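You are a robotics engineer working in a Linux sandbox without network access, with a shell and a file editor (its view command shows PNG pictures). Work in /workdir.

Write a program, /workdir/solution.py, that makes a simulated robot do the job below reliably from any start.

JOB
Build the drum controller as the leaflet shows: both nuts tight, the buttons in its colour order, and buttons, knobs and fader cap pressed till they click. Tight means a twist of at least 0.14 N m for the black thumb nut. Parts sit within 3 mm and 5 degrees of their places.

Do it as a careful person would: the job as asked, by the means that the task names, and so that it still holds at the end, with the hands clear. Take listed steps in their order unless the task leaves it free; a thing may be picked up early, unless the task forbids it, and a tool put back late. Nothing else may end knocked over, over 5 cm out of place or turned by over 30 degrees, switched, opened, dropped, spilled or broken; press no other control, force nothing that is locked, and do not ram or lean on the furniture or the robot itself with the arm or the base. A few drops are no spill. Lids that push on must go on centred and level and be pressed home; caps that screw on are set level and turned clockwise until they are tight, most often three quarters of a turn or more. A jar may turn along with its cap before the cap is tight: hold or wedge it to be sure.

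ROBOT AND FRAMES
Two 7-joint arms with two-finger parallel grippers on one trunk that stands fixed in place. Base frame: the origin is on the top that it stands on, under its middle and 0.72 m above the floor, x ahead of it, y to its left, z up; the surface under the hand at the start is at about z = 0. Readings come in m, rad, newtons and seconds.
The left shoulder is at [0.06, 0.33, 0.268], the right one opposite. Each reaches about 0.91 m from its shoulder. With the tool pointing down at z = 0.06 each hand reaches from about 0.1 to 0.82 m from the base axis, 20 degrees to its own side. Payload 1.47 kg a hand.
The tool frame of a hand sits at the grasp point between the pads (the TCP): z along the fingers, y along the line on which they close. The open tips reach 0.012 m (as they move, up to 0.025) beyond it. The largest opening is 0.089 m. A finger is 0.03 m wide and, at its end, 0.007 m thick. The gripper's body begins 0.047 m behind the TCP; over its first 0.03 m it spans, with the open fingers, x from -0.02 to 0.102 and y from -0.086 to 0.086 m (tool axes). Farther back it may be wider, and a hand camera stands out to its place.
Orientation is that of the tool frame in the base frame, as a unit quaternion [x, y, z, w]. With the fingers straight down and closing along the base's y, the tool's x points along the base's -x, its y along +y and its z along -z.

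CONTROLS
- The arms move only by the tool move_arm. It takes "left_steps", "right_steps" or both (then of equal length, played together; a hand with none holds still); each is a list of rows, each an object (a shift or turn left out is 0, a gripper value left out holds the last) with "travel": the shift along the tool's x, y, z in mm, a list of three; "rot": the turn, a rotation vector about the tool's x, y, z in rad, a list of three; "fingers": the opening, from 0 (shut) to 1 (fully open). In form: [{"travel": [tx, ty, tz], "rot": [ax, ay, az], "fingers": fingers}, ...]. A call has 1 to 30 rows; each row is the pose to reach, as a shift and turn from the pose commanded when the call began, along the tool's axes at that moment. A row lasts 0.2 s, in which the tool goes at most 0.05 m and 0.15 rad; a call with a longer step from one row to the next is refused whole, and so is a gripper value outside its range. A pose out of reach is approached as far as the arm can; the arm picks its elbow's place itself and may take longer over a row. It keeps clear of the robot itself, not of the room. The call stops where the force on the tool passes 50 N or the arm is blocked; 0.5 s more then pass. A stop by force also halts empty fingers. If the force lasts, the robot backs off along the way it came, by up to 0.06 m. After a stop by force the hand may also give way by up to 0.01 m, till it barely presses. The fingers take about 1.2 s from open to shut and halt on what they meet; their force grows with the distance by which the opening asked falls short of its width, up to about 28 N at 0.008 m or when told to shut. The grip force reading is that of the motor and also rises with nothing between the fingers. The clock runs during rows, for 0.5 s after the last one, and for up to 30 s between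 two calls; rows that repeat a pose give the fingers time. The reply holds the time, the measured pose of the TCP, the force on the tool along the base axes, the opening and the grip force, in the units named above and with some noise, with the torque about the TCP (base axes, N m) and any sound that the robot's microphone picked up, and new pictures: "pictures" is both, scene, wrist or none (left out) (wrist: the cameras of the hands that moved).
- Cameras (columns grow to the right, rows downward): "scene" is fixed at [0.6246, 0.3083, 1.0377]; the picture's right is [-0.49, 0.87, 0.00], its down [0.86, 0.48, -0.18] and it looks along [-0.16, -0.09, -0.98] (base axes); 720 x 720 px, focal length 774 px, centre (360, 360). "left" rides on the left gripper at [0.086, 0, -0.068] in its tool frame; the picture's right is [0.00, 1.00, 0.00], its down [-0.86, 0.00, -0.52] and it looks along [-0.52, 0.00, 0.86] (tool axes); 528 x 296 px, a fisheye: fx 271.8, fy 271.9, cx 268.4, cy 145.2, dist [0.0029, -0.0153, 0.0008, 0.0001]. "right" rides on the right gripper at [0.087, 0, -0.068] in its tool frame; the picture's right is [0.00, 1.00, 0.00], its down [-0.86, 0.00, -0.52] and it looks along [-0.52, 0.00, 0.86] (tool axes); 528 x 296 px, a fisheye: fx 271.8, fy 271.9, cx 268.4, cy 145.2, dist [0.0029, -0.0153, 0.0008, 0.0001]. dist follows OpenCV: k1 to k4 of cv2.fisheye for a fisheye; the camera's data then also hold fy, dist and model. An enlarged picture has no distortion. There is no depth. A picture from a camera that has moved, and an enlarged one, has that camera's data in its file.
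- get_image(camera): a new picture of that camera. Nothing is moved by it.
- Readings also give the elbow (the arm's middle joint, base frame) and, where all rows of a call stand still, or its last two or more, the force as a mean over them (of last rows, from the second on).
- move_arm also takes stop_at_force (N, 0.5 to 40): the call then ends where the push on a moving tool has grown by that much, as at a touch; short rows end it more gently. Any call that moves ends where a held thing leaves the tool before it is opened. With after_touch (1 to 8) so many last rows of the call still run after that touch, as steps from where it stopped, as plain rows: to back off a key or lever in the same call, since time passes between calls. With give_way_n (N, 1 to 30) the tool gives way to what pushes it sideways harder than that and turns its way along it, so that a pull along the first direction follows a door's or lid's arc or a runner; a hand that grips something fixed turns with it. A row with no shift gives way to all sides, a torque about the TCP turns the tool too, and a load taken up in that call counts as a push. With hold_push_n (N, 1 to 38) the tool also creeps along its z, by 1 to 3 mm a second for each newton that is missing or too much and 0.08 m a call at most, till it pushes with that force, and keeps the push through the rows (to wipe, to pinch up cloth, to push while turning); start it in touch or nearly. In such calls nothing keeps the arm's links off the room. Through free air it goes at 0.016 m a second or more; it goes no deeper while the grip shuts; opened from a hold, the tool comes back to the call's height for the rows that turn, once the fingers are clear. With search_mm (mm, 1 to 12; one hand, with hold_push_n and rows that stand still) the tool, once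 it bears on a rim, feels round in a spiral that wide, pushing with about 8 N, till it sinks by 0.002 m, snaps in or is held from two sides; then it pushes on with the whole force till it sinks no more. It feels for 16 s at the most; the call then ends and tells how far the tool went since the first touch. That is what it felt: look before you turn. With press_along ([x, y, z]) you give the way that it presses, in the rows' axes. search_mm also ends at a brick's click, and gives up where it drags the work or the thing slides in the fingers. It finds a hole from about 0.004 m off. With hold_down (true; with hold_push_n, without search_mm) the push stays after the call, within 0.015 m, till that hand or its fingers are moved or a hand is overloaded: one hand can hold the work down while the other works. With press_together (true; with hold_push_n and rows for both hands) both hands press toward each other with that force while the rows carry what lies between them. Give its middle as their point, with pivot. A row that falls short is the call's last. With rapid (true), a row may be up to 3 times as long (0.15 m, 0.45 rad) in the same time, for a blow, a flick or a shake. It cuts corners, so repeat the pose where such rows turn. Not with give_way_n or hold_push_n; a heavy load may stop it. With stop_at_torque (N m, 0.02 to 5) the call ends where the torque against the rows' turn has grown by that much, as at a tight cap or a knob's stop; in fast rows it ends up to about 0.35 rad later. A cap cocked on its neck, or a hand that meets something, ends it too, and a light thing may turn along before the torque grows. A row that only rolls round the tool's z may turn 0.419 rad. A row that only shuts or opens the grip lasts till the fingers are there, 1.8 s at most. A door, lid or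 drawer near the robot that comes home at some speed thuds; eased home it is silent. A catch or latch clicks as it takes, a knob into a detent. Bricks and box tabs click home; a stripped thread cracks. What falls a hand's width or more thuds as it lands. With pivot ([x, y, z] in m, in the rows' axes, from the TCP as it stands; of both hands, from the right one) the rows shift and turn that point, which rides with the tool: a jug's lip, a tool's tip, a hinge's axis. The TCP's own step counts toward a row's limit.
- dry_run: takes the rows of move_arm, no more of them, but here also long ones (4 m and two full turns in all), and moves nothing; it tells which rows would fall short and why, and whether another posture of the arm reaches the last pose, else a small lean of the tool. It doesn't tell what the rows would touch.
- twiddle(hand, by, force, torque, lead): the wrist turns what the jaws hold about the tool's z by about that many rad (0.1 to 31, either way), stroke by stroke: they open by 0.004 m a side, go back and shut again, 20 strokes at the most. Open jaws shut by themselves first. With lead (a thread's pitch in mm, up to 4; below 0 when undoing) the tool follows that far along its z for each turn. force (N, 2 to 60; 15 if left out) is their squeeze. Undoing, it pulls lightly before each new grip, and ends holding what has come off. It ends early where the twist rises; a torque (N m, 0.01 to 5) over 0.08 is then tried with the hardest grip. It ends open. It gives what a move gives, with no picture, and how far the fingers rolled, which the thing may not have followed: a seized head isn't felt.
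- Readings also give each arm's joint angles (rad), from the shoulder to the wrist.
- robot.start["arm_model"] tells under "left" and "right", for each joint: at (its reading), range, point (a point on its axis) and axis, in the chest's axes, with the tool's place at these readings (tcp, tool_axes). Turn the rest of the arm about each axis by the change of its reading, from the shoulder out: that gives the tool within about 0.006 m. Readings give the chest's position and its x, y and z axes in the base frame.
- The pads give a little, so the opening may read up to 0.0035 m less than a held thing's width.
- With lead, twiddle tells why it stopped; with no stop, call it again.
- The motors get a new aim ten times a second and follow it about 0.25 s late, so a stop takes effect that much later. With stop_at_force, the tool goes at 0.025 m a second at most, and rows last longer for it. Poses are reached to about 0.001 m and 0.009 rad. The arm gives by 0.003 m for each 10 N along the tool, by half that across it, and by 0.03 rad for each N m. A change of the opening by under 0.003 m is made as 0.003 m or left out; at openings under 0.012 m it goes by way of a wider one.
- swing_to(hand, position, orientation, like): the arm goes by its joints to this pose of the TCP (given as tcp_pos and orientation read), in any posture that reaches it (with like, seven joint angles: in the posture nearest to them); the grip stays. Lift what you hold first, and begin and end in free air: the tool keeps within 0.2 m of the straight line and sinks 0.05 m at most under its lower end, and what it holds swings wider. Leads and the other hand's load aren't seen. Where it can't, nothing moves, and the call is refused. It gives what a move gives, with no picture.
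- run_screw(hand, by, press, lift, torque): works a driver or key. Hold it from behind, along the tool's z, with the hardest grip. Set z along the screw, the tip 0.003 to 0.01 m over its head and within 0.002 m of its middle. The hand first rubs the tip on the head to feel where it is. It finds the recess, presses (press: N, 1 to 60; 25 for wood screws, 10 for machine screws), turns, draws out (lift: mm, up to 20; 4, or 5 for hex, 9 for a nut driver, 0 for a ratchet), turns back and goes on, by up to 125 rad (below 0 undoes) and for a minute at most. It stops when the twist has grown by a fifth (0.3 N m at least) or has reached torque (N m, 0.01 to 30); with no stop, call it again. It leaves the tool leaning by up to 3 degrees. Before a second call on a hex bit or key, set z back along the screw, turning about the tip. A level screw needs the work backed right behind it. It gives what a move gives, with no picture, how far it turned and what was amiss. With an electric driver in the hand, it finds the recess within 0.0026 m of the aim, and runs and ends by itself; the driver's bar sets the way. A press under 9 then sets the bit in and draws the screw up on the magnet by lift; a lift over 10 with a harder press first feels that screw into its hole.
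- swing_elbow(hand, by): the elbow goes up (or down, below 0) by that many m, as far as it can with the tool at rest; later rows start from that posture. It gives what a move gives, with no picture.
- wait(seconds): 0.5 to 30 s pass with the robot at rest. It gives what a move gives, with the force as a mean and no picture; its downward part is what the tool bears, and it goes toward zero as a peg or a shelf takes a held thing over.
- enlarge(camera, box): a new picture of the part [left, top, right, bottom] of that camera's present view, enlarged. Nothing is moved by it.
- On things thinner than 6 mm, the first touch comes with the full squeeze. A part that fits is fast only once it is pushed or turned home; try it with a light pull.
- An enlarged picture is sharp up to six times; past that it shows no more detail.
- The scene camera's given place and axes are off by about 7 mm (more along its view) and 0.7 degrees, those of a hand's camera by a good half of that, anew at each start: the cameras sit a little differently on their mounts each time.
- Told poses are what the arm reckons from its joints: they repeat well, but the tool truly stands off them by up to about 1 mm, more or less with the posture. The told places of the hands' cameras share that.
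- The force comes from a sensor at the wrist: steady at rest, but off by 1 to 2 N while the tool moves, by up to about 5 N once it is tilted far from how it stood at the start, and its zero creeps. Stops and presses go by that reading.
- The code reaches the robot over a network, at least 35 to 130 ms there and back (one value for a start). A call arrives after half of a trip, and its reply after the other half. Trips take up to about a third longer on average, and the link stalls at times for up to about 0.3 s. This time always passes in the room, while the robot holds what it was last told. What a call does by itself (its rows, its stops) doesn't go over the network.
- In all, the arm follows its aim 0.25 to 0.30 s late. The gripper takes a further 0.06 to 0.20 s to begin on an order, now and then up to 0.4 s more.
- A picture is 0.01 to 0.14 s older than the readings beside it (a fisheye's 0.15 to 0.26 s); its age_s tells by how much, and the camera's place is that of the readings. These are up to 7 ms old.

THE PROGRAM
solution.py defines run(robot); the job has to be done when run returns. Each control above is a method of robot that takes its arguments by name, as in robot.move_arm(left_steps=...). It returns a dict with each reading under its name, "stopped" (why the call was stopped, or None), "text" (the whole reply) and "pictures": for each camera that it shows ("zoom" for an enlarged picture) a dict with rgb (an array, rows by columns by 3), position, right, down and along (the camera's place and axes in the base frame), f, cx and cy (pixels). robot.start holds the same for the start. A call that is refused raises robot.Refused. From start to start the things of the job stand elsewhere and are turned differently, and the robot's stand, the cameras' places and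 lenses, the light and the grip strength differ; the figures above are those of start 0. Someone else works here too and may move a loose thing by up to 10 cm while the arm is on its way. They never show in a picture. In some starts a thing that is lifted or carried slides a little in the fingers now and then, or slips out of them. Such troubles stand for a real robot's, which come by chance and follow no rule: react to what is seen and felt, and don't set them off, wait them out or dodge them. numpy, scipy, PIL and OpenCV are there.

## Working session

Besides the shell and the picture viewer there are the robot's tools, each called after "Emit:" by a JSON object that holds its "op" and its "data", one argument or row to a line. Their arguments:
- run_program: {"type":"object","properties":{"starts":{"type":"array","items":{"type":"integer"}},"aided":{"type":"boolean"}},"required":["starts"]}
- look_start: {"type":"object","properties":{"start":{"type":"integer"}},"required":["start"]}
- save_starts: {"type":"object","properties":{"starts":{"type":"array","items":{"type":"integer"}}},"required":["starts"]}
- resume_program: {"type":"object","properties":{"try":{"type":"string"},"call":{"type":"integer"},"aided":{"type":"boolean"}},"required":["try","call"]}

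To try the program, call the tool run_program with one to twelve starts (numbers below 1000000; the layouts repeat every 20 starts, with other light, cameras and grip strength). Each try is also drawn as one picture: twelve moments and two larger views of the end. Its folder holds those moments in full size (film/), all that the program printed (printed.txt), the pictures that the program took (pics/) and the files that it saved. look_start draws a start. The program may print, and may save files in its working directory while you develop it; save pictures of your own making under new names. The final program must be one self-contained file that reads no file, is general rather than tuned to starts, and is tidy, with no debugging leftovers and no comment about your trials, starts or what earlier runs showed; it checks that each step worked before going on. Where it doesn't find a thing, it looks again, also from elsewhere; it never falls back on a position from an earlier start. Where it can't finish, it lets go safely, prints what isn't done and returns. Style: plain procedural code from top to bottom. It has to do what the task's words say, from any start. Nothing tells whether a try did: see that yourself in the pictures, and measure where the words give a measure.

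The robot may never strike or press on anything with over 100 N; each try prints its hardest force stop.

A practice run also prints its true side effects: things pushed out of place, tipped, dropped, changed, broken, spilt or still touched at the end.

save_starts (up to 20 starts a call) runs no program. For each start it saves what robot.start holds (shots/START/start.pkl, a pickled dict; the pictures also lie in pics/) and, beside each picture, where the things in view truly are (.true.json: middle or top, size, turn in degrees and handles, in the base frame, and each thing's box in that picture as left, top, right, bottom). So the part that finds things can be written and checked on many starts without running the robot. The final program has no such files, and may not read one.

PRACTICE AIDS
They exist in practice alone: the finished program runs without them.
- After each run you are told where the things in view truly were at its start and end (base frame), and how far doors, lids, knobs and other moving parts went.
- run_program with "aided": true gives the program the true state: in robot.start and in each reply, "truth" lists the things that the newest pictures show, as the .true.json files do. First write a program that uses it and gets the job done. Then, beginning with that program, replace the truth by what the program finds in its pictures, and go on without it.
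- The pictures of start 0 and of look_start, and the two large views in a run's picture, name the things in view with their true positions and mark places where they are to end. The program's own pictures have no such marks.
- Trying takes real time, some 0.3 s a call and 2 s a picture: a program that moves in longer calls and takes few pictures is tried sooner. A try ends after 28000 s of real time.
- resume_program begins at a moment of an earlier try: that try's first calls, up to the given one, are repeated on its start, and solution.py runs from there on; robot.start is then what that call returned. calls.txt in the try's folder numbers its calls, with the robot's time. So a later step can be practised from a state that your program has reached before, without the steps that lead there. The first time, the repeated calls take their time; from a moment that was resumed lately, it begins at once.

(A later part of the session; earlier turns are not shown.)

View /workdir/pics/a.jpg

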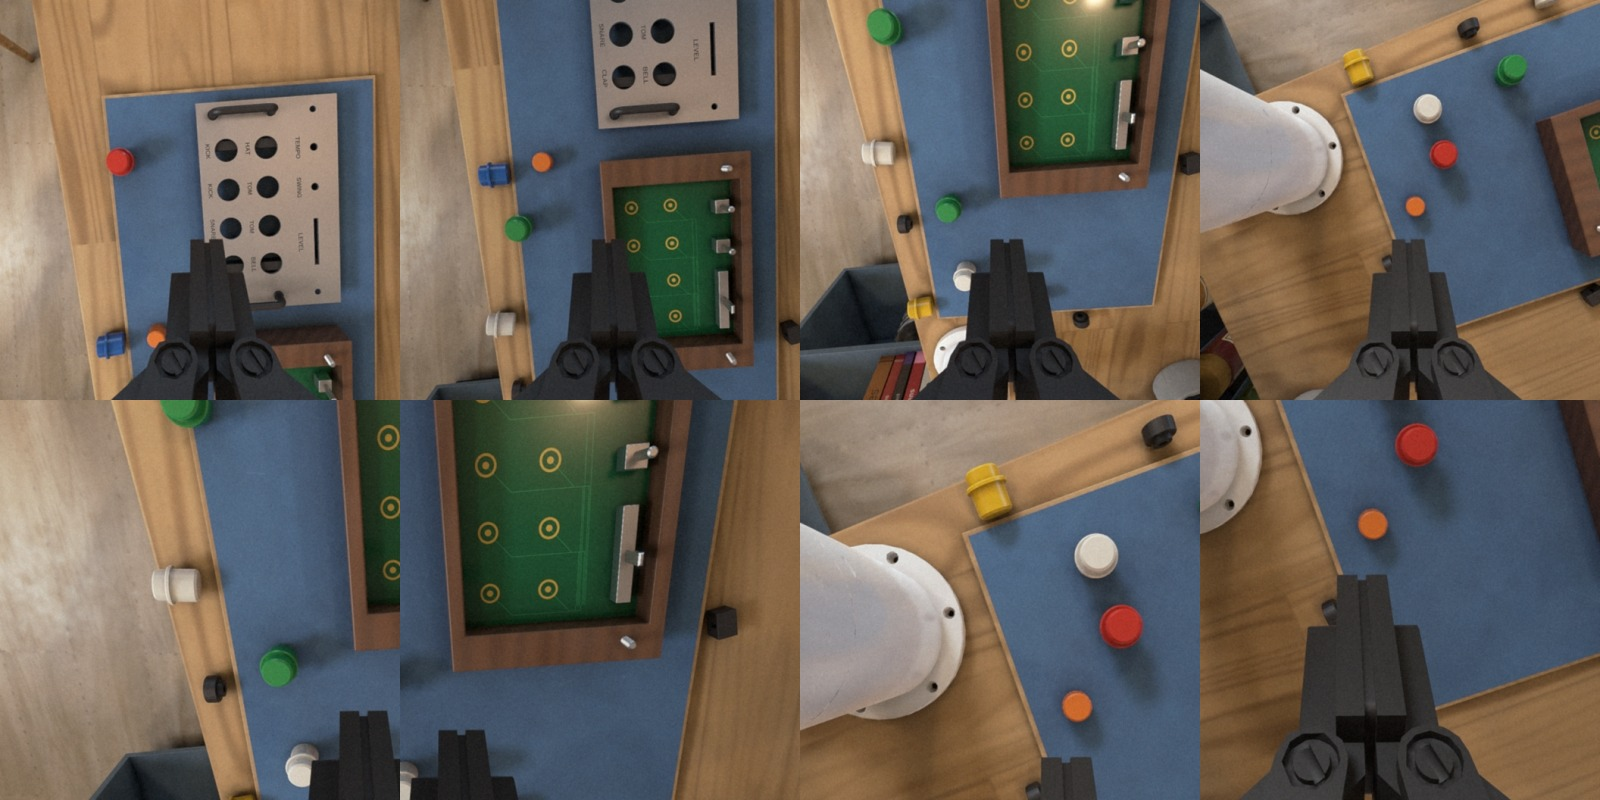

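View /workdir/pics/b.jpg

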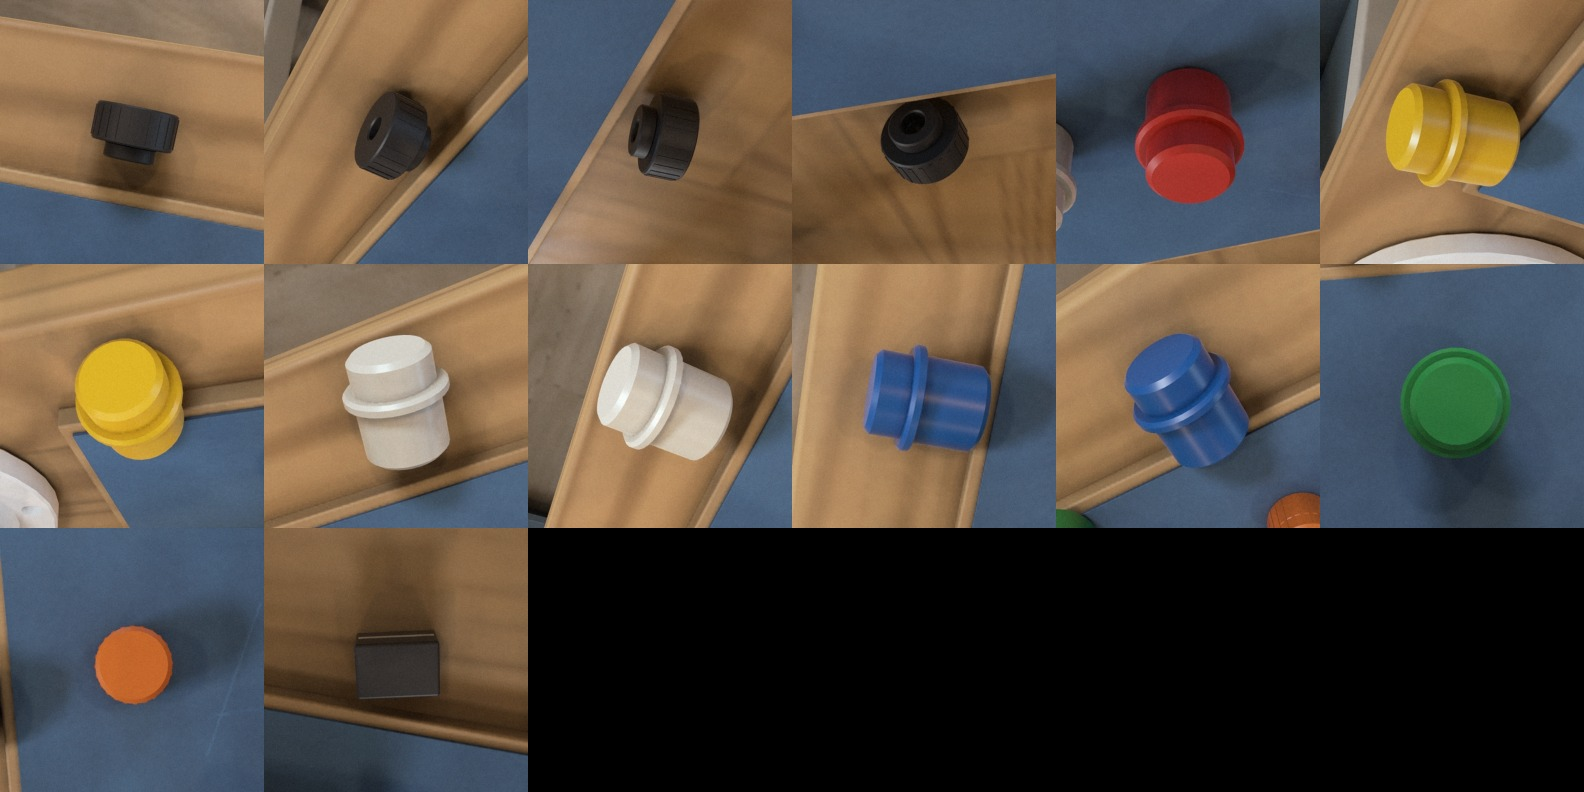

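```bash
cd /workdir && ls && wc -l src/*.py exp/*.py && cat src/10_head.py src/20_geometry.py src/30_arm.py
```

```text
__pycache__
build.sh
dev.py
devlib.py
exp
mk.sh
pics
runs
sheet.py
shots
solution.py
src
start0
survey.py
   48 src/10_head.py
   65 src/20_geometry.py
  149 src/30_arm.py
   38 src/35_world.py
  119 src/40_motion.py
  180 src/50_camera.py
  180 src/60_assembly.py
    4 src/70_parts.py
    7 src/90_run.py
   51 exp/collect.py
   28 exp/e1.py
   39 exp/e2.py
   36 exp/e3.py
   42 exp/geo1.py
   29 exp/geo2.py
   13 exp/geo3.py
   62 exp/lib0.py
 1090 total
"""Builds the drum controller: face plate, thumb nuts, buttons, knobs and fader cap.

Lengths are in metres and angles in radians. A pose is a 4 x 4 matrix. The frame of the case
and of the face plate has x along the long side and y toward the knobs. The frame of a small
part has its origin in the middle of its foot and z toward its top. The left hand does the work.
"""
from types import SimpleNamespace

import cv2
import numpy as np
from scipy import ndimage
from scipy.optimize import least_squares
from scipy.spatial.transform import Rotation

MM = 0.001
DEG = np.pi / 180
UP = np.array([0.0, 0.0, 1.0])

# The work board, the case and the face plate.
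BOARD_HALF = (0.35, 0.15)
BOARD_TOP = 0.0092
CASE_HALF = (0.115, 0.075)
CASE_TOP = 0.0452
CIRCUIT_TOP = 0.0255
PLATE_HALF = (0.113, 0.073)
PLATE_THICK = 0.002
PLATE_TOP = CASE_TOP + PLATE_THICK
HANDLE_X = 0.099
RAIL_TOP = 0.0232
RAILS_X = (-0.278, -0.158)
LEAFLET_LEAN = 36 * DEG
BUTTON_HOLES = np.array([(x, y) for y in (-2, -44) for x in (-63, -21, 21, 63)]) * MM
STUDS = np.array([(-99, 48), (99, 48)]) * MM
SHAFTS = np.array([(-60, 48), (-18, 48)]) * MM
LEVER = np.array([42, 48]) * MM

# The hand.
FULL_OPENING = 0.089

# Fitting outlines: a clear edge in levels per pixel, and the leeway of a thing that stands level.
EDGE_STRENGTH = 4.0
LEVEL = np.array([0.01, 0.01, 0, 0, 0, 0.2])


class Trouble(Exception):
    """A step did not work; the message tells what was amiss."""


# ---------------------------------------------------------------- geometry

def pose_of(position=(0, 0, 0), axes=np.eye(3)):
    pose = np.eye(4)
    pose[:3, :3] = axes
    pose[:3, 3] = position
    return pose


def turn(x=0.0, y=0.0, z=0.0):
    """The pose that turns by this rotation vector."""
    return pose_of(axes=cv2.Rodrigues(np.array([x, y, z], float))[0])


def shift(x=0.0, y=0.0, z=0.0):
    return pose_of((x, y, z))


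def level_pose(x, y, z, yaw):
    return shift(x, y, z) @ turn(z=yaw)


def yaw_of(pose):
    return np.arctan2(pose[1, 0], pose[0, 0])


def inverse(pose):
    return np.linalg.inv(pose)


def placed(pose, points):
    """Points of a frame, in the frame in which its pose is given."""
    return np.asarray(points) @ pose[:3, :3].T + pose[:3, 3]


def at_height(points, z):
    points = np.asarray(points, float)
    return np.concatenate([points, np.full(points.shape[:-1] + (1,), z)], -1)


def length(vectors):
    return np.linalg.norm(vectors, axis=-1)


def unit(vectors):
    return vectors / np.maximum(length(vectors), 1e-12)[..., None]


def rotation_vector(axes):
    return Rotation.from_matrix(axes).as_rotvec()


def angles(count):
    return np.arange(count) * 2 * np.pi / count


def circle(count):
    return np.stack([np.cos(angles(count)), np.sin(angles(count))], 1)


def hand_down(yaw, lean=0.0):
    """A hand that points down with its camera toward yaw, its fingers leaning that way."""
    return turn(z=yaw) @ turn(x=np.pi) @ turn(y=lean)


# ---------------------------------------------------------------- arm model and obstacles

def read_arm(start, hand):
    model = start["arm_model"][hand]
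    chest = pose_of(start["chest position"], np.transpose(start["chest axes"]))
    axis = unit(np.array(model["axis"]) @ chest[:3, :3].T)
    cross = np.array([np.cross(np.eye(3), a) for a in axis])
    tool = Rotation.from_matrix(np.transpose(model["tool_axes"])).as_matrix()
    return SimpleNamespace(at=np.array(model["at"]), limits=np.array(model["range"]), axis=axis,
                           cross=cross, point=placed(chest, model["point"]),
                           tool=chest @ pose_of(model["tcp"], tool))


def forward(arm, joints):
    """For rows of joint angles: the tool poses, and the axes and points of the joints."""
    link = np.tile(np.eye(4), (len(joints), 1, 1))
    axes, points = [], []
    for i in range(7):
        axes.append(link[:, :3, :3] @ arm.axis[i])
        points.append(link[:, :3, :3] @ arm.point[i] + link[:, :3, 3])
        angle = (joints[:, i] - arm.at[i])[:, None, None]
        step = np.tile(np.eye(4), (len(joints), 1, 1))
        step[:, :3, :3] += (np.sin(angle) * arm.cross[i]
                            + (1 - np.cos(angle)) * (arm.cross[i] @ arm.cross[i]))
        step[:, :3, 3] = arm.point[i] - step[:, :3, :3] @ arm.point[i]
        link = link @ step
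    return link @ arm.tool, np.stack(axes, 1), np.stack(points, 1)


def solve_joints(arm, tools, seeds, rounds=40):
    """Joint angles near the seeds that reach the tool poses, and which of them do."""
    joints = seeds.copy()
    low, high = arm.limits[:, 0] + 0.1, arm.limits[:, 1] - 0.1
    for i in range(rounds):
        reached, axes, points = forward(arm, joints)
        twist = rotation_vector(tools[:, :3, :3] @ reached[:, :3, :3].transpose(0, 2, 1))
        error = np.hstack([tools[:, :3, 3] - reached[:, :3, 3], 0.25 * twist])
        jacobian = np.concatenate([np.cross(axes, reached[:, None, :3, 3] - points),
                                   0.25 * axes], 2)
        square = jacobian.transpose(0, 2, 1) @ jacobian + 1e-4 * np.eye(6)
        upright = -0.2 * joints * [0, 0, 1, 0, 0.3, 0, 0] * (i < rounds - 10)
        wanted = error - np.einsum("nij,ni->nj", jacobian, upright)
        step = upright + (jacobian @ np.linalg.solve(square, wanted[..., None]))[..., 0]
        joints += step / np.maximum(1, np.abs(step).max(1, keepdims=True) / 0.4)
        joints[:, :6] = np.clip(joints[:, :6], low[:6], high[:6])
        joints[:, 6] = (joints[:, 6] + np.pi) % (2 * np.pi) - np.pi
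    return joints, (length(error) < 0.5 * MM) & (np.abs(joints[:, 6]) < high[6] - 0.1)


def fingertip(width):
    """How far the fingertips reach beyond the TCP at this opening."""
    return np.sqrt(0.055 ** 2 - (width / 2 - 0.009) ** 2) - 0.030


def finger_points(width):
    points = []
    for back in (0, 0.003, 0.007, 0.012, 0.019, 0.028, 0.04):
        for x in np.linspace(-0.015, 0.015, 9 if back < 0.01 else 5):
            for y in (width / 2, width / 2 + 0.007 + 0.15 * back):
                points += [(x, side * y, fingertip(width) - back) for side in (-1, 1)]
    return np.array(points)


def hand_balls(width):
    """Balls (x, y, z, radius) in the tool frame that cover the hand behind its fingers."""
    balls = [(0.097, 0, -0.078, 0.021), (0.07, 0, -0.10, 0.012),
             (0, 0, -0.15, 0.042), (0, 0, -0.19, 0.046)]
    for side in (-1, 1):
        balls += [(0, side * (width / 2 + 0.019), fingertip(width) - 0.05, 0.014),
                  (0, side * (width / 2 + 0.032), -0.048, 0.016)]
        balls += [(-0.05, side * 0.012, z, 0.009) for z in (-0.086, -0.111)]
    balls += [(x, y, z, 0.02) for x in (-0.014, 0.016) for y in (-0.034, 0, 0.034)
              for z in (-0.066, -0.105)]
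    return np.array(balls)


def arm_balls(arm, joints):
    """Middles and radii of balls that cover the elbow, the forearm and the wrist."""
    tools, axes, points = forward(arm, joints)
    elbow, wrist = points[:, 3], points[:, 5]
    forearm = axes[:, 4] * np.sign(np.sum(axes[:, 4] * (elbow - wrist), 1))[:, None]
    middles = [elbow, wrist + 0.29 * forearm, wrist + 0.2 * forearm, wrist + 0.1 * forearm, wrist,
               tools[:, :3, 3] - 0.245 * tools[:, :3, 2]]
    return np.stack(middles, 1), np.array([0.09, 0.07, 0.06, 0.075, 0.075, 0.055])


def box(pose, low, high):
    low, high = np.array(low), np.array(high)
    return inverse(pose @ shift(*(low + high) / 2)), (high - low) / 2, False


def cylinder(pose, radius, low, high):
    half = np.array([radius, (high - low) / 2])
    return inverse(pose @ shift(z=(low + high) / 2)), half, True


def clearance(solids, points):
    """The distance from each point to the nearest solid, below zero inside one."""
    nearest = np.full(points.shape[:-1], np.inf)
    for to_solid, half, is_round in solids:
        local = np.abs(placed(to_solid, points))
        if is_round:
            local = np.stack([np.hypot(local[..., 0], local[..., 1]), local[..., 2]], -1)
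        outside = local - half
        nearest = np.minimum(nearest, length(np.maximum(outside, 0))
                             + np.minimum(outside.max(-1), 0))
    return nearest


def solids_near(solids, point, radius):
    return [solid for solid in solids if clearance([solid], np.array([point]))[0] < radius]


def carried(tools, points):
    return points @ tools[:, :3, :3].transpose(0, 2, 1) + tools[:, None, :3, 3]


def finger_room(solids, tools, width):
    return clearance(solids, carried(tools, finger_points(width))).min(1)


def hand_room(solids, tools, width):
    balls = hand_balls(width)
    return (clearance(solids, carried(tools, balls[:, :3])) - balls[:, 3]).min(1)


def arm_room(job, solids, joints):
    middles, radii = arm_balls(job.arm, joints)
    return (clearance(solids, middles) - radii).min(1)


def postures(job, tools, solids):
    """The best posture for each tool pose, and its cost, infinite where there is none."""
    wrist = tools[:, :3, 3] - 0.245 * tools[:, :3, 2] - job.arm.point[0]
    best, costs = np.zeros((len(tools), 7)), np.full(len(tools), np.inf)
    for forearm_roll in (0.0, 1.2, -1.2):
        seeds = np.tile([0, 0.2, 0, 1.9, forearm_roll, 0.9, 0], (len(tools), 1))
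        seeds[:, 0] = np.arctan2(wrist[:, 1], wrist[:, 0]) * job.arm.axis[0, 2]
        joints, reached = solve_joints(job.arm, tools, seeds)
        size = np.abs(joints)
        cost = (0.5 * size[:, 2] ** 2 + 0.25 * size[:, 4] ** 2 + 0.04 * size[:, 6] ** 2
                + 4 * np.maximum(size[:, 6] - 2.4, 0) + 4 * np.maximum(0.9 - joints[:, 3], 0)
                + 4 * np.maximum(joints[:, 3] - 2.85, 0) + np.maximum(size[:, 0] - 1.4, 0))
        cost[~reached | (joints[:, 3] < 0.55) | (arm_room(job, solids, joints) < 0.005)] = np.inf
        best[cost < costs] = joints[cost < costs]
        costs = np.minimum(cost, costs)
    return best, costs
```

```bash
cd /workdir && cat src/35_world.py src/40_motion.py src/50_camera.py
```

```text
def room_solids(job):
    """The table, the space behind the robot, the robot's trunk and the arm's own column."""
    column = shift(*job.arm.point[0, :2])
    return [box(np.eye(4), (-2, -2, -1), (2, 2, 0)),
            box(np.eye(4), (-2, -2, 0), (-0.2, 2, 2)),
            cylinder(np.eye(4), 0.07, 0, 1),
            cylinder(column, 0.065, 0, 0.02),
            cylinder(column, 0.052, 0, 0.16),
            cylinder(column, 0.068, 0.16, 0.34)]


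def plate_solids(plate):
    solids = [box(plate, (*np.negative(PLATE_HALF), -PLATE_THICK), (*PLATE_HALF, 0))]
    return solids + [box(plate, (x - 0.0045, -0.059, 0), (x + 0.0045, 0.013, 0.029))
                     for x in (-HANDLE_X, HANDLE_X)]


def obstacles(job, without=None):
    """Everything known to stand in the hand's way, but for one part."""
    solids = room_solids(job)
    if job.board is not None:
        solids.append(box(job.board, (*np.negative(BOARD_HALF), -BOARD_TOP), (*BOARD_HALF, 0)))
        solids += [box(job.board, (x - 0.007, -0.05, 0), (x + 0.007, 0.096, RAIL_TOP - BOARD_TOP))
                   for x in RAILS_X]
    if job.leaflet is not None:
        solids.append(box(job.leaflet @ turn(x=-LEAFLET_LEAN), (-0.45, 0, 0), (0.35, 0.3, 0.335)))
    if job.case is not None:
        solids.append(box(job.case, (*np.negative(CASE_HALF), -0.04), (*CASE_HALF, 0)))
        solids += [cylinder(job.case @ shift(*pin), 0.005, 0, 0.015)
                   for pin in (*STUDS, *SHAFTS, LEVER)]
    if job.plate is not None:
        solids += plate_solids(job.plate)
    for part in job.parts + job.fitted:
        if part is not without:
            solids += part_solids(part)
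    return solids


# ---------------------------------------------------------------- moving the hand

def command(job, name, **arguments):
    job.reading = getattr(job.robot, name)(**arguments)
    return job.reading


def tool_pose(job):
    axes = Rotation.from_quat(job.reading["left_orientation"]).as_matrix()
    return pose_of(job.reading["left_tcp_pos"], axes)


def joint_angles(job):
    return np.array(job.reading["left_joint angles"])


def opening(job):
    return job.reading["left_width"]


def rest(job, seconds=0.5):
    return command(job, "wait", seconds=seconds)


def set_fingers(job, width):
    share = float(np.clip(width / FULL_OPENING, 0, 1))
    return command(job, "move_arm", left_steps=[{"fingers": share}])


def rows_toward(start, goal, pace):
    step = inverse(start) @ goal
    travel, twist = step[:3, 3], rotation_vector(step[:3, :3])
    count = int(np.clip(np.ceil(max(length(travel) / pace, length(twist) / 0.1)), 1, 30))
    return [{"travel": (travel / MM * share).tolist(), "rot": (twist * share).tolist()}
            for share in np.arange(1, count + 1) / count]


def glide(job, goal, pace=0.02, touch=None):
    """Moves the tool straight to a pose. Tells whether a force stopped it on the way."""
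    if length(job.aim[:3, 3] - tool_pose(job)[:3, 3]) > 4 * MM:
        job.aim = tool_pose(job)
    guard = {} if touch is None else {"stop_at_force": touch}
    reply = command(job, "move_arm", left_steps=rows_toward(job.aim, goal, pace), **guard)
    job.aim = tool_pose(job) if reply["stopped"] else goal
    return bool(reply["stopped"])


def swing(job, joints, goal):
    quaternion = Rotation.from_matrix(goal[:3, :3]).as_quat()
    reply = command(job, "swing_to", hand="left", position=goal[:3, 3].tolist(),
                    orientation=quaternion.tolist(), like=joints.tolist())
    job.aim = tool_pose(job) if reply["stopped"] else goal
    if reply["stopped"]:
        raise Trouble("the arm was stopped on its way")


def way_is_clear(job, solids, start, end, load):
    joints = start + np.linspace(0, 1, 40)[:, None] * (end - start)
    tools = forward(job.arm, joints)[0]
    room = np.minimum.reduce([finger_room(solids, tools, opening(job)),
                              hand_room(solids, tools, opening(job)),
                              arm_room(job, solids, joints),
                              clearance(solids, carried(tools, load)).min(1)])
    ramp = np.minimum(room[0] + np.linspace(-3, 60, 40) * MM, room[-1] + np.linspace(60, -3, 40) * MM)
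    return np.all(room > np.minimum(ramp, 0.015))


def raised(job, joints, height):
    """A posture near the given one with the tool that much higher."""
    tool = shift(z=height) @ forward(job.arm, joints[None])[0]
    return solve_joints(job.arm, tool, joints[None], rounds=10)[0][0]


def travel(job, goal, joints=None, load=np.zeros((1, 3))):
    """Swings the tool to a pose in free air, over what stands between. The load is points in
    the tool frame."""
    solids = obstacles(job)
    if joints is None:
        (joints,), (cost,) = postures(job, goal[None], solids)
        if not np.isfinite(cost):
            raise Trouble("a pose is out of reach")
    now = joint_angles(job)
    middle = (now + joints) / 2
    ways = [[now, joints]]
    for height in (0.03, 0.06, 0.1, 0.15, 0.22):
        first, last = raised(job, now, height), raised(job, joints, height)
        ways += [[now, raised(job, middle, height), joints], [now, first, joints],
                 [now, last, joints], [now, first, last, joints]]
    for way in ways:
        if all(way_is_clear(job, solids, a, b, load) for a, b in zip(way, way[1:])):
            break
    else:
        raise Trouble("no clear way leads to a pose")
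    stops = []
    for a, b in zip(way, way[1:]):
        pieces = int(np.ceil(np.abs(b - a)[:6].max() / 1.2 + 1e-6))
        stops += [a + (b - a) * (i + 1) / pieces for i in range(pieces)]
    try:
        for stop in stops[:-1]:
            swing(job, stop, forward(job.arm, stop[None])[0][0])
        swing(job, joints, goal)
    except job.robot.Refused as refusal:
        raise Trouble(f"the arm refused a pose ({refusal})") from None


def park_right_arm(job):
    """Lifts the right hand over the leaflet and turns that arm away from the work."""
    start = job.robot.start
    arm = read_arm(start, "right")
    tool = shift(z=max(0.42 - arm.tool[2, 3], 0)) @ arm.tool
    command(job, "move_arm", right_steps=rows_toward(arm.tool, tool, 0.03))
    joints = np.array(job.reading["right_joint angles"])
    reach = tool[:3, 3] - arm.point[0]
    joints[0] -= (np.arctan2(reach[1], reach[0]) + 0.2) * arm.axis[0, 2]
    tool = forward(arm, joints[None])[0][0]
    command(job, "swing_to", hand="right", position=tool[:3, 3].tolist(),
            orientation=Rotation.from_matrix(tool[:3, :3]).as_quat().tolist(), like=joints.tolist())


# ---------------------------------------------------------------- pictures

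def camera_pose(picture):
    axes = np.transpose([picture["right"], picture["down"], picture["along"]])
    return pose_of(picture["position"], Rotation.from_matrix(axes).as_matrix())


def view_of(picture, correction):
    """An undistorted picture with its camera's pose, as told and as corrected."""
    told = camera_pose(picture)
    return SimpleNamespace(told=told, pose=told @ correction, focal=picture["f"],
                           centre=np.array([picture["cx"], picture["cy"]]) - 0.5,
                           rgb=np.asarray(picture["rgb"], np.float32))


def project(view, points):
    local = (np.asarray(points) - view.pose[:3, 3]) @ view.pose[:3, :3]
    return view.centre + view.focal * local[..., :2] / np.maximum(local[..., 2:], 1e-3)


def on_plane(view, pixels, z):
    """Where the rays through these pixels meet the level z."""
    rays = at_height((pixels - view.centre) / view.focal, 1) @ view.pose[:3, :3].T
    return view.pose[:3, 3] + rays * ((z - view.pose[2, 3]) / np.minimum(rays[..., 2:], -1e-3))


def pixels_per_metre(view, point):
    return view.focal / placed(inverse(view.pose), point)[2]


def sample(image, pixels, outside=np.nan):
    pixels = np.clip(pixels, -1e4, 1e4).astype(np.float32)
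    return cv2.remap(image, pixels[..., 0], pixels[..., 1], cv2.INTER_LINEAR,
                     borderMode=cv2.BORDER_CONSTANT, borderValue=(outside,) * 4)


def grid_on(pose, half, step):
    """Points of a grid on the plane z = 0 of a pose; rows run along y, columns along x."""
    x, y = (np.arange(-round(h / step), round(h / step) + 1) * step for h in half)
    return placed(pose, at_height(np.stack(np.meshgrid(x, y), -1), 0))


def flattened(view, image, grid):
    """The image as it lies on a grid, not-a-number where it does not reach."""
    middle = grid[grid.shape[0] // 2, grid.shape[1] // 2]
    spacing = length(grid[0, 1] - grid[0, 0]) * pixels_per_metre(view, middle)
    if 1.5 < spacing < 20:
        image = cv2.GaussianBlur(image, (0, 0), 0.4 * spacing)
    return sample(image, project(view, grid))


def enlarged(job, camera, pixel, half, correction):
    rows, columns = np.shape(job.robot.start["pictures"][camera]["rgb"])[:2]
    half = int(np.clip(half, 44, rows // 2))
    u, v = (int(np.clip(p, half, size - half)) for p, size in zip(pixel, (columns, rows)))
    reply = job.robot.enlarge(camera=camera, box=[u - half, v - half, u + half, v + half])
    return view_of(reply["pictures"]["zoom"], correction)


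def hand_view(job, point, radius):
    """An enlarged picture from the hand's camera of that much around a point."""
    lens, tool = job.robot.start["pictures"]["left"], tool_pose(job)
    local = placed(inverse(tool @ job.mount @ job.correction), point)
    off_axis = np.arctan2(length(local[:2]), local[2])
    pixel = np.array([lens["cx"], lens["cy"]]) + lens["f"] * off_axis * unit(local[:2])
    half = lens["f"] * np.arctan(radius / length(local))
    view = enlarged(job, "left", pixel, half, job.correction)
    view.hidden = finger_mask(view, tool, opening(job))
    return view


def finger_mask(view, tool, width):
    mask = np.zeros(view.rgb.shape[:2], np.uint8)
    tip = fingertip(width)
    for side in (-1, 1):
        finger = [(x, side * (width / 2 + y), z) for x in (-0.0168, 0.0168)
                  for y, z in ((-0.0008, tip + 0.001), (0.009, tip + 0.001), (0.013, tip - 0.04),
                               (-0.0008, tip - 0.04))]
        knuckle = [(x, side * (width / 2 + y), z) for x in (-0.017, 0.017)
                   for y, z in ((-0.001, tip - 0.036), (0.018, tip - 0.036), (0.05, -0.05), (-0.02, -0.05))]
        for corners in (finger, knuckle):
            fill_hull(mask, project(view, placed(tool, corners)))
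    return mask > 0


def fill_hull(mask, pixels):
    hull = cv2.convexHull(np.clip(pixels, -3e4, 3e4).astype(np.float32))
    cv2.fillConvexPoly(mask, np.round(hull * 16).astype(np.int32), 1, shift=4)


def scene_view(job):
    view = view_of(job.robot.get_image(camera="scene")["pictures"]["scene"], np.eye(4))
    view.hidden = np.zeros(view.rgb.shape[:2], bool)
    return view


def looking_poses(job, point, distance, yaws, leans):
    """Tool poses from which the hand's camera sees a point, a little above its axis."""
    ahead = placed(job.mount, unit(np.array([0, -0.1, 1])) * distance)
    return np.array([shift(*point) @ hand_down(yaw, lean) @ shift(*-ahead)
                     for yaw in yaws for lean in leans])


def go_to_best(job, tools, penalties=0.0):
    """Travels to the handiest of these tool poses and comes to rest there."""
    solids = obstacles(job)
    joints, costs = postures(job, tools, solids)
    costs = costs + penalties + 0.05 * length(joints - joint_angles(job))
    room = np.minimum(finger_room(solids, tools, opening(job)), hand_room(solids, tools, opening(job)))
    costs[room < 0.015] = np.inf
    for i in np.argsort(costs)[:4]:
        if np.isfinite(costs[i]):
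            try:
                travel(job, tools[i], joints[i])
            except Trouble:
                continue
            rest(job)
            return
    raise Trouble("no pose to look from is in reach")


def look_down_at(job, point, distance, yaws=angles(24)):
    """Brings the hand's camera over a point, as straight above it as the arm allows."""
    leans = np.radians([25, 10, 40, -5, -20, -35])
    tools = looking_poses(job, point, distance, yaws, leans)
    go_to_best(job, tools, np.tile(2 * (leans - 25 * DEG) ** 2, len(yaws)))


def find_edges(image, pixels, normals, reach):
    """Searches along each normal for the strongest edge, a rising one in a plain image and
    any in a coloured one. Gives the offsets in pixels and the edges' strengths."""
    steps = np.arange(-np.ceil(reach) - 2, np.ceil(reach) + 2.1, 0.5)
    profiles = sample(image, pixels[:, None] + steps[:, None] * normals[:, None])
    slopes = ndimage.gaussian_filter1d(profiles, 1.6, axis=1, order=1, truncate=2.5)[:, 3:-3] * 2
    slopes = np.nan_to_num(length(slopes) if slopes.ndim == 3 else slopes)
    steps = steps[3:-3]
    peaks = (slopes[:, 1:-1] >= slopes[:, :-2]) & (slopes[:, 1:-1] > slopes[:, 2:])
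    merit = slopes[:, 1:-1] * peaks * np.exp(-0.5 * (steps[1:-1] / reach) ** 2)
    rows, best = np.arange(len(pixels)), merit.argmax(1) + 1
    before, peak, after = (slopes[rows, best + i] for i in (-1, 0, 1))
    fraction = 0.5 * (after - before) / np.maximum(2 * peak - before - after, 1e-9)
    return steps[best] + 0.5 * np.clip(fraction, -1, 1), peak * (merit.max(1) > 0)


def nudged(pose, change):
    """The pose shifted and turned about its own origin by six numbers along the base axes."""
    return pose_of(pose[:3, 3] + change[:3], turn(*change[3:])[:3, :3] @ pose[:3, :3])


def fit_outline(pose, sights, outline, reaches, leeway):
    """Moves a pose until its outline lies on edges in the pictures. A sight is a view and its
    image, the leeway tells how free each of the six motions is. Gives the pose and the share of
    the outline in view that has an edge on it."""
    for reach in reaches:
        slopes, gaps, weights = [], [], []
        for view, image in sights:
            points, normals = outline(view, pose)
            pixels = project(view, points)
            seen = sample((~view.hidden).astype(np.float32), pixels[:, None], 0)[:, 0] > 0.99
            if seen.sum() < 5:
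                continue
            points, normals, pixels = points[seen], normals[seen], pixels[seen]
            scale = pixels_per_metre(view, pose[:3, 3])
            offsets, strengths = find_edges(image, pixels, normals, max(reach * scale, 1.5))
            local = placed(inverse(pose), points)
            moved = [project(view, placed(nudged(pose, 1e-4 * e), local)) for e in np.eye(6)]
            slopes.append(np.einsum("kni,ni->nk", moved - pixels, normals) / 1e-4 / scale)
            gaps.append(offsets / scale)
            weights.append(np.clip(strengths / EDGE_STRENGTH, 0, 1) ** 2)
        if not gaps:
            return pose, 0.0
        slopes, gaps, weights = np.vstack(slopes) * leeway, np.hstack(gaps), np.hstack(weights)
        change = np.zeros(6)
        for spread in np.array([1, 0.5, 0.3, 0.2]) * reach:
            trust = weights / (1 + ((gaps - slopes @ change) / spread) ** 2) ** 2 / MM ** 2
            change = np.linalg.solve((slopes.T * trust) @ slopes + np.eye(6), (slopes.T * trust) @ gaps)
        pose = nudged(pose, change * leeway)
    return pose, np.mean(weights * (np.abs(gaps - slopes @ change) < 0.5 * reach))
```

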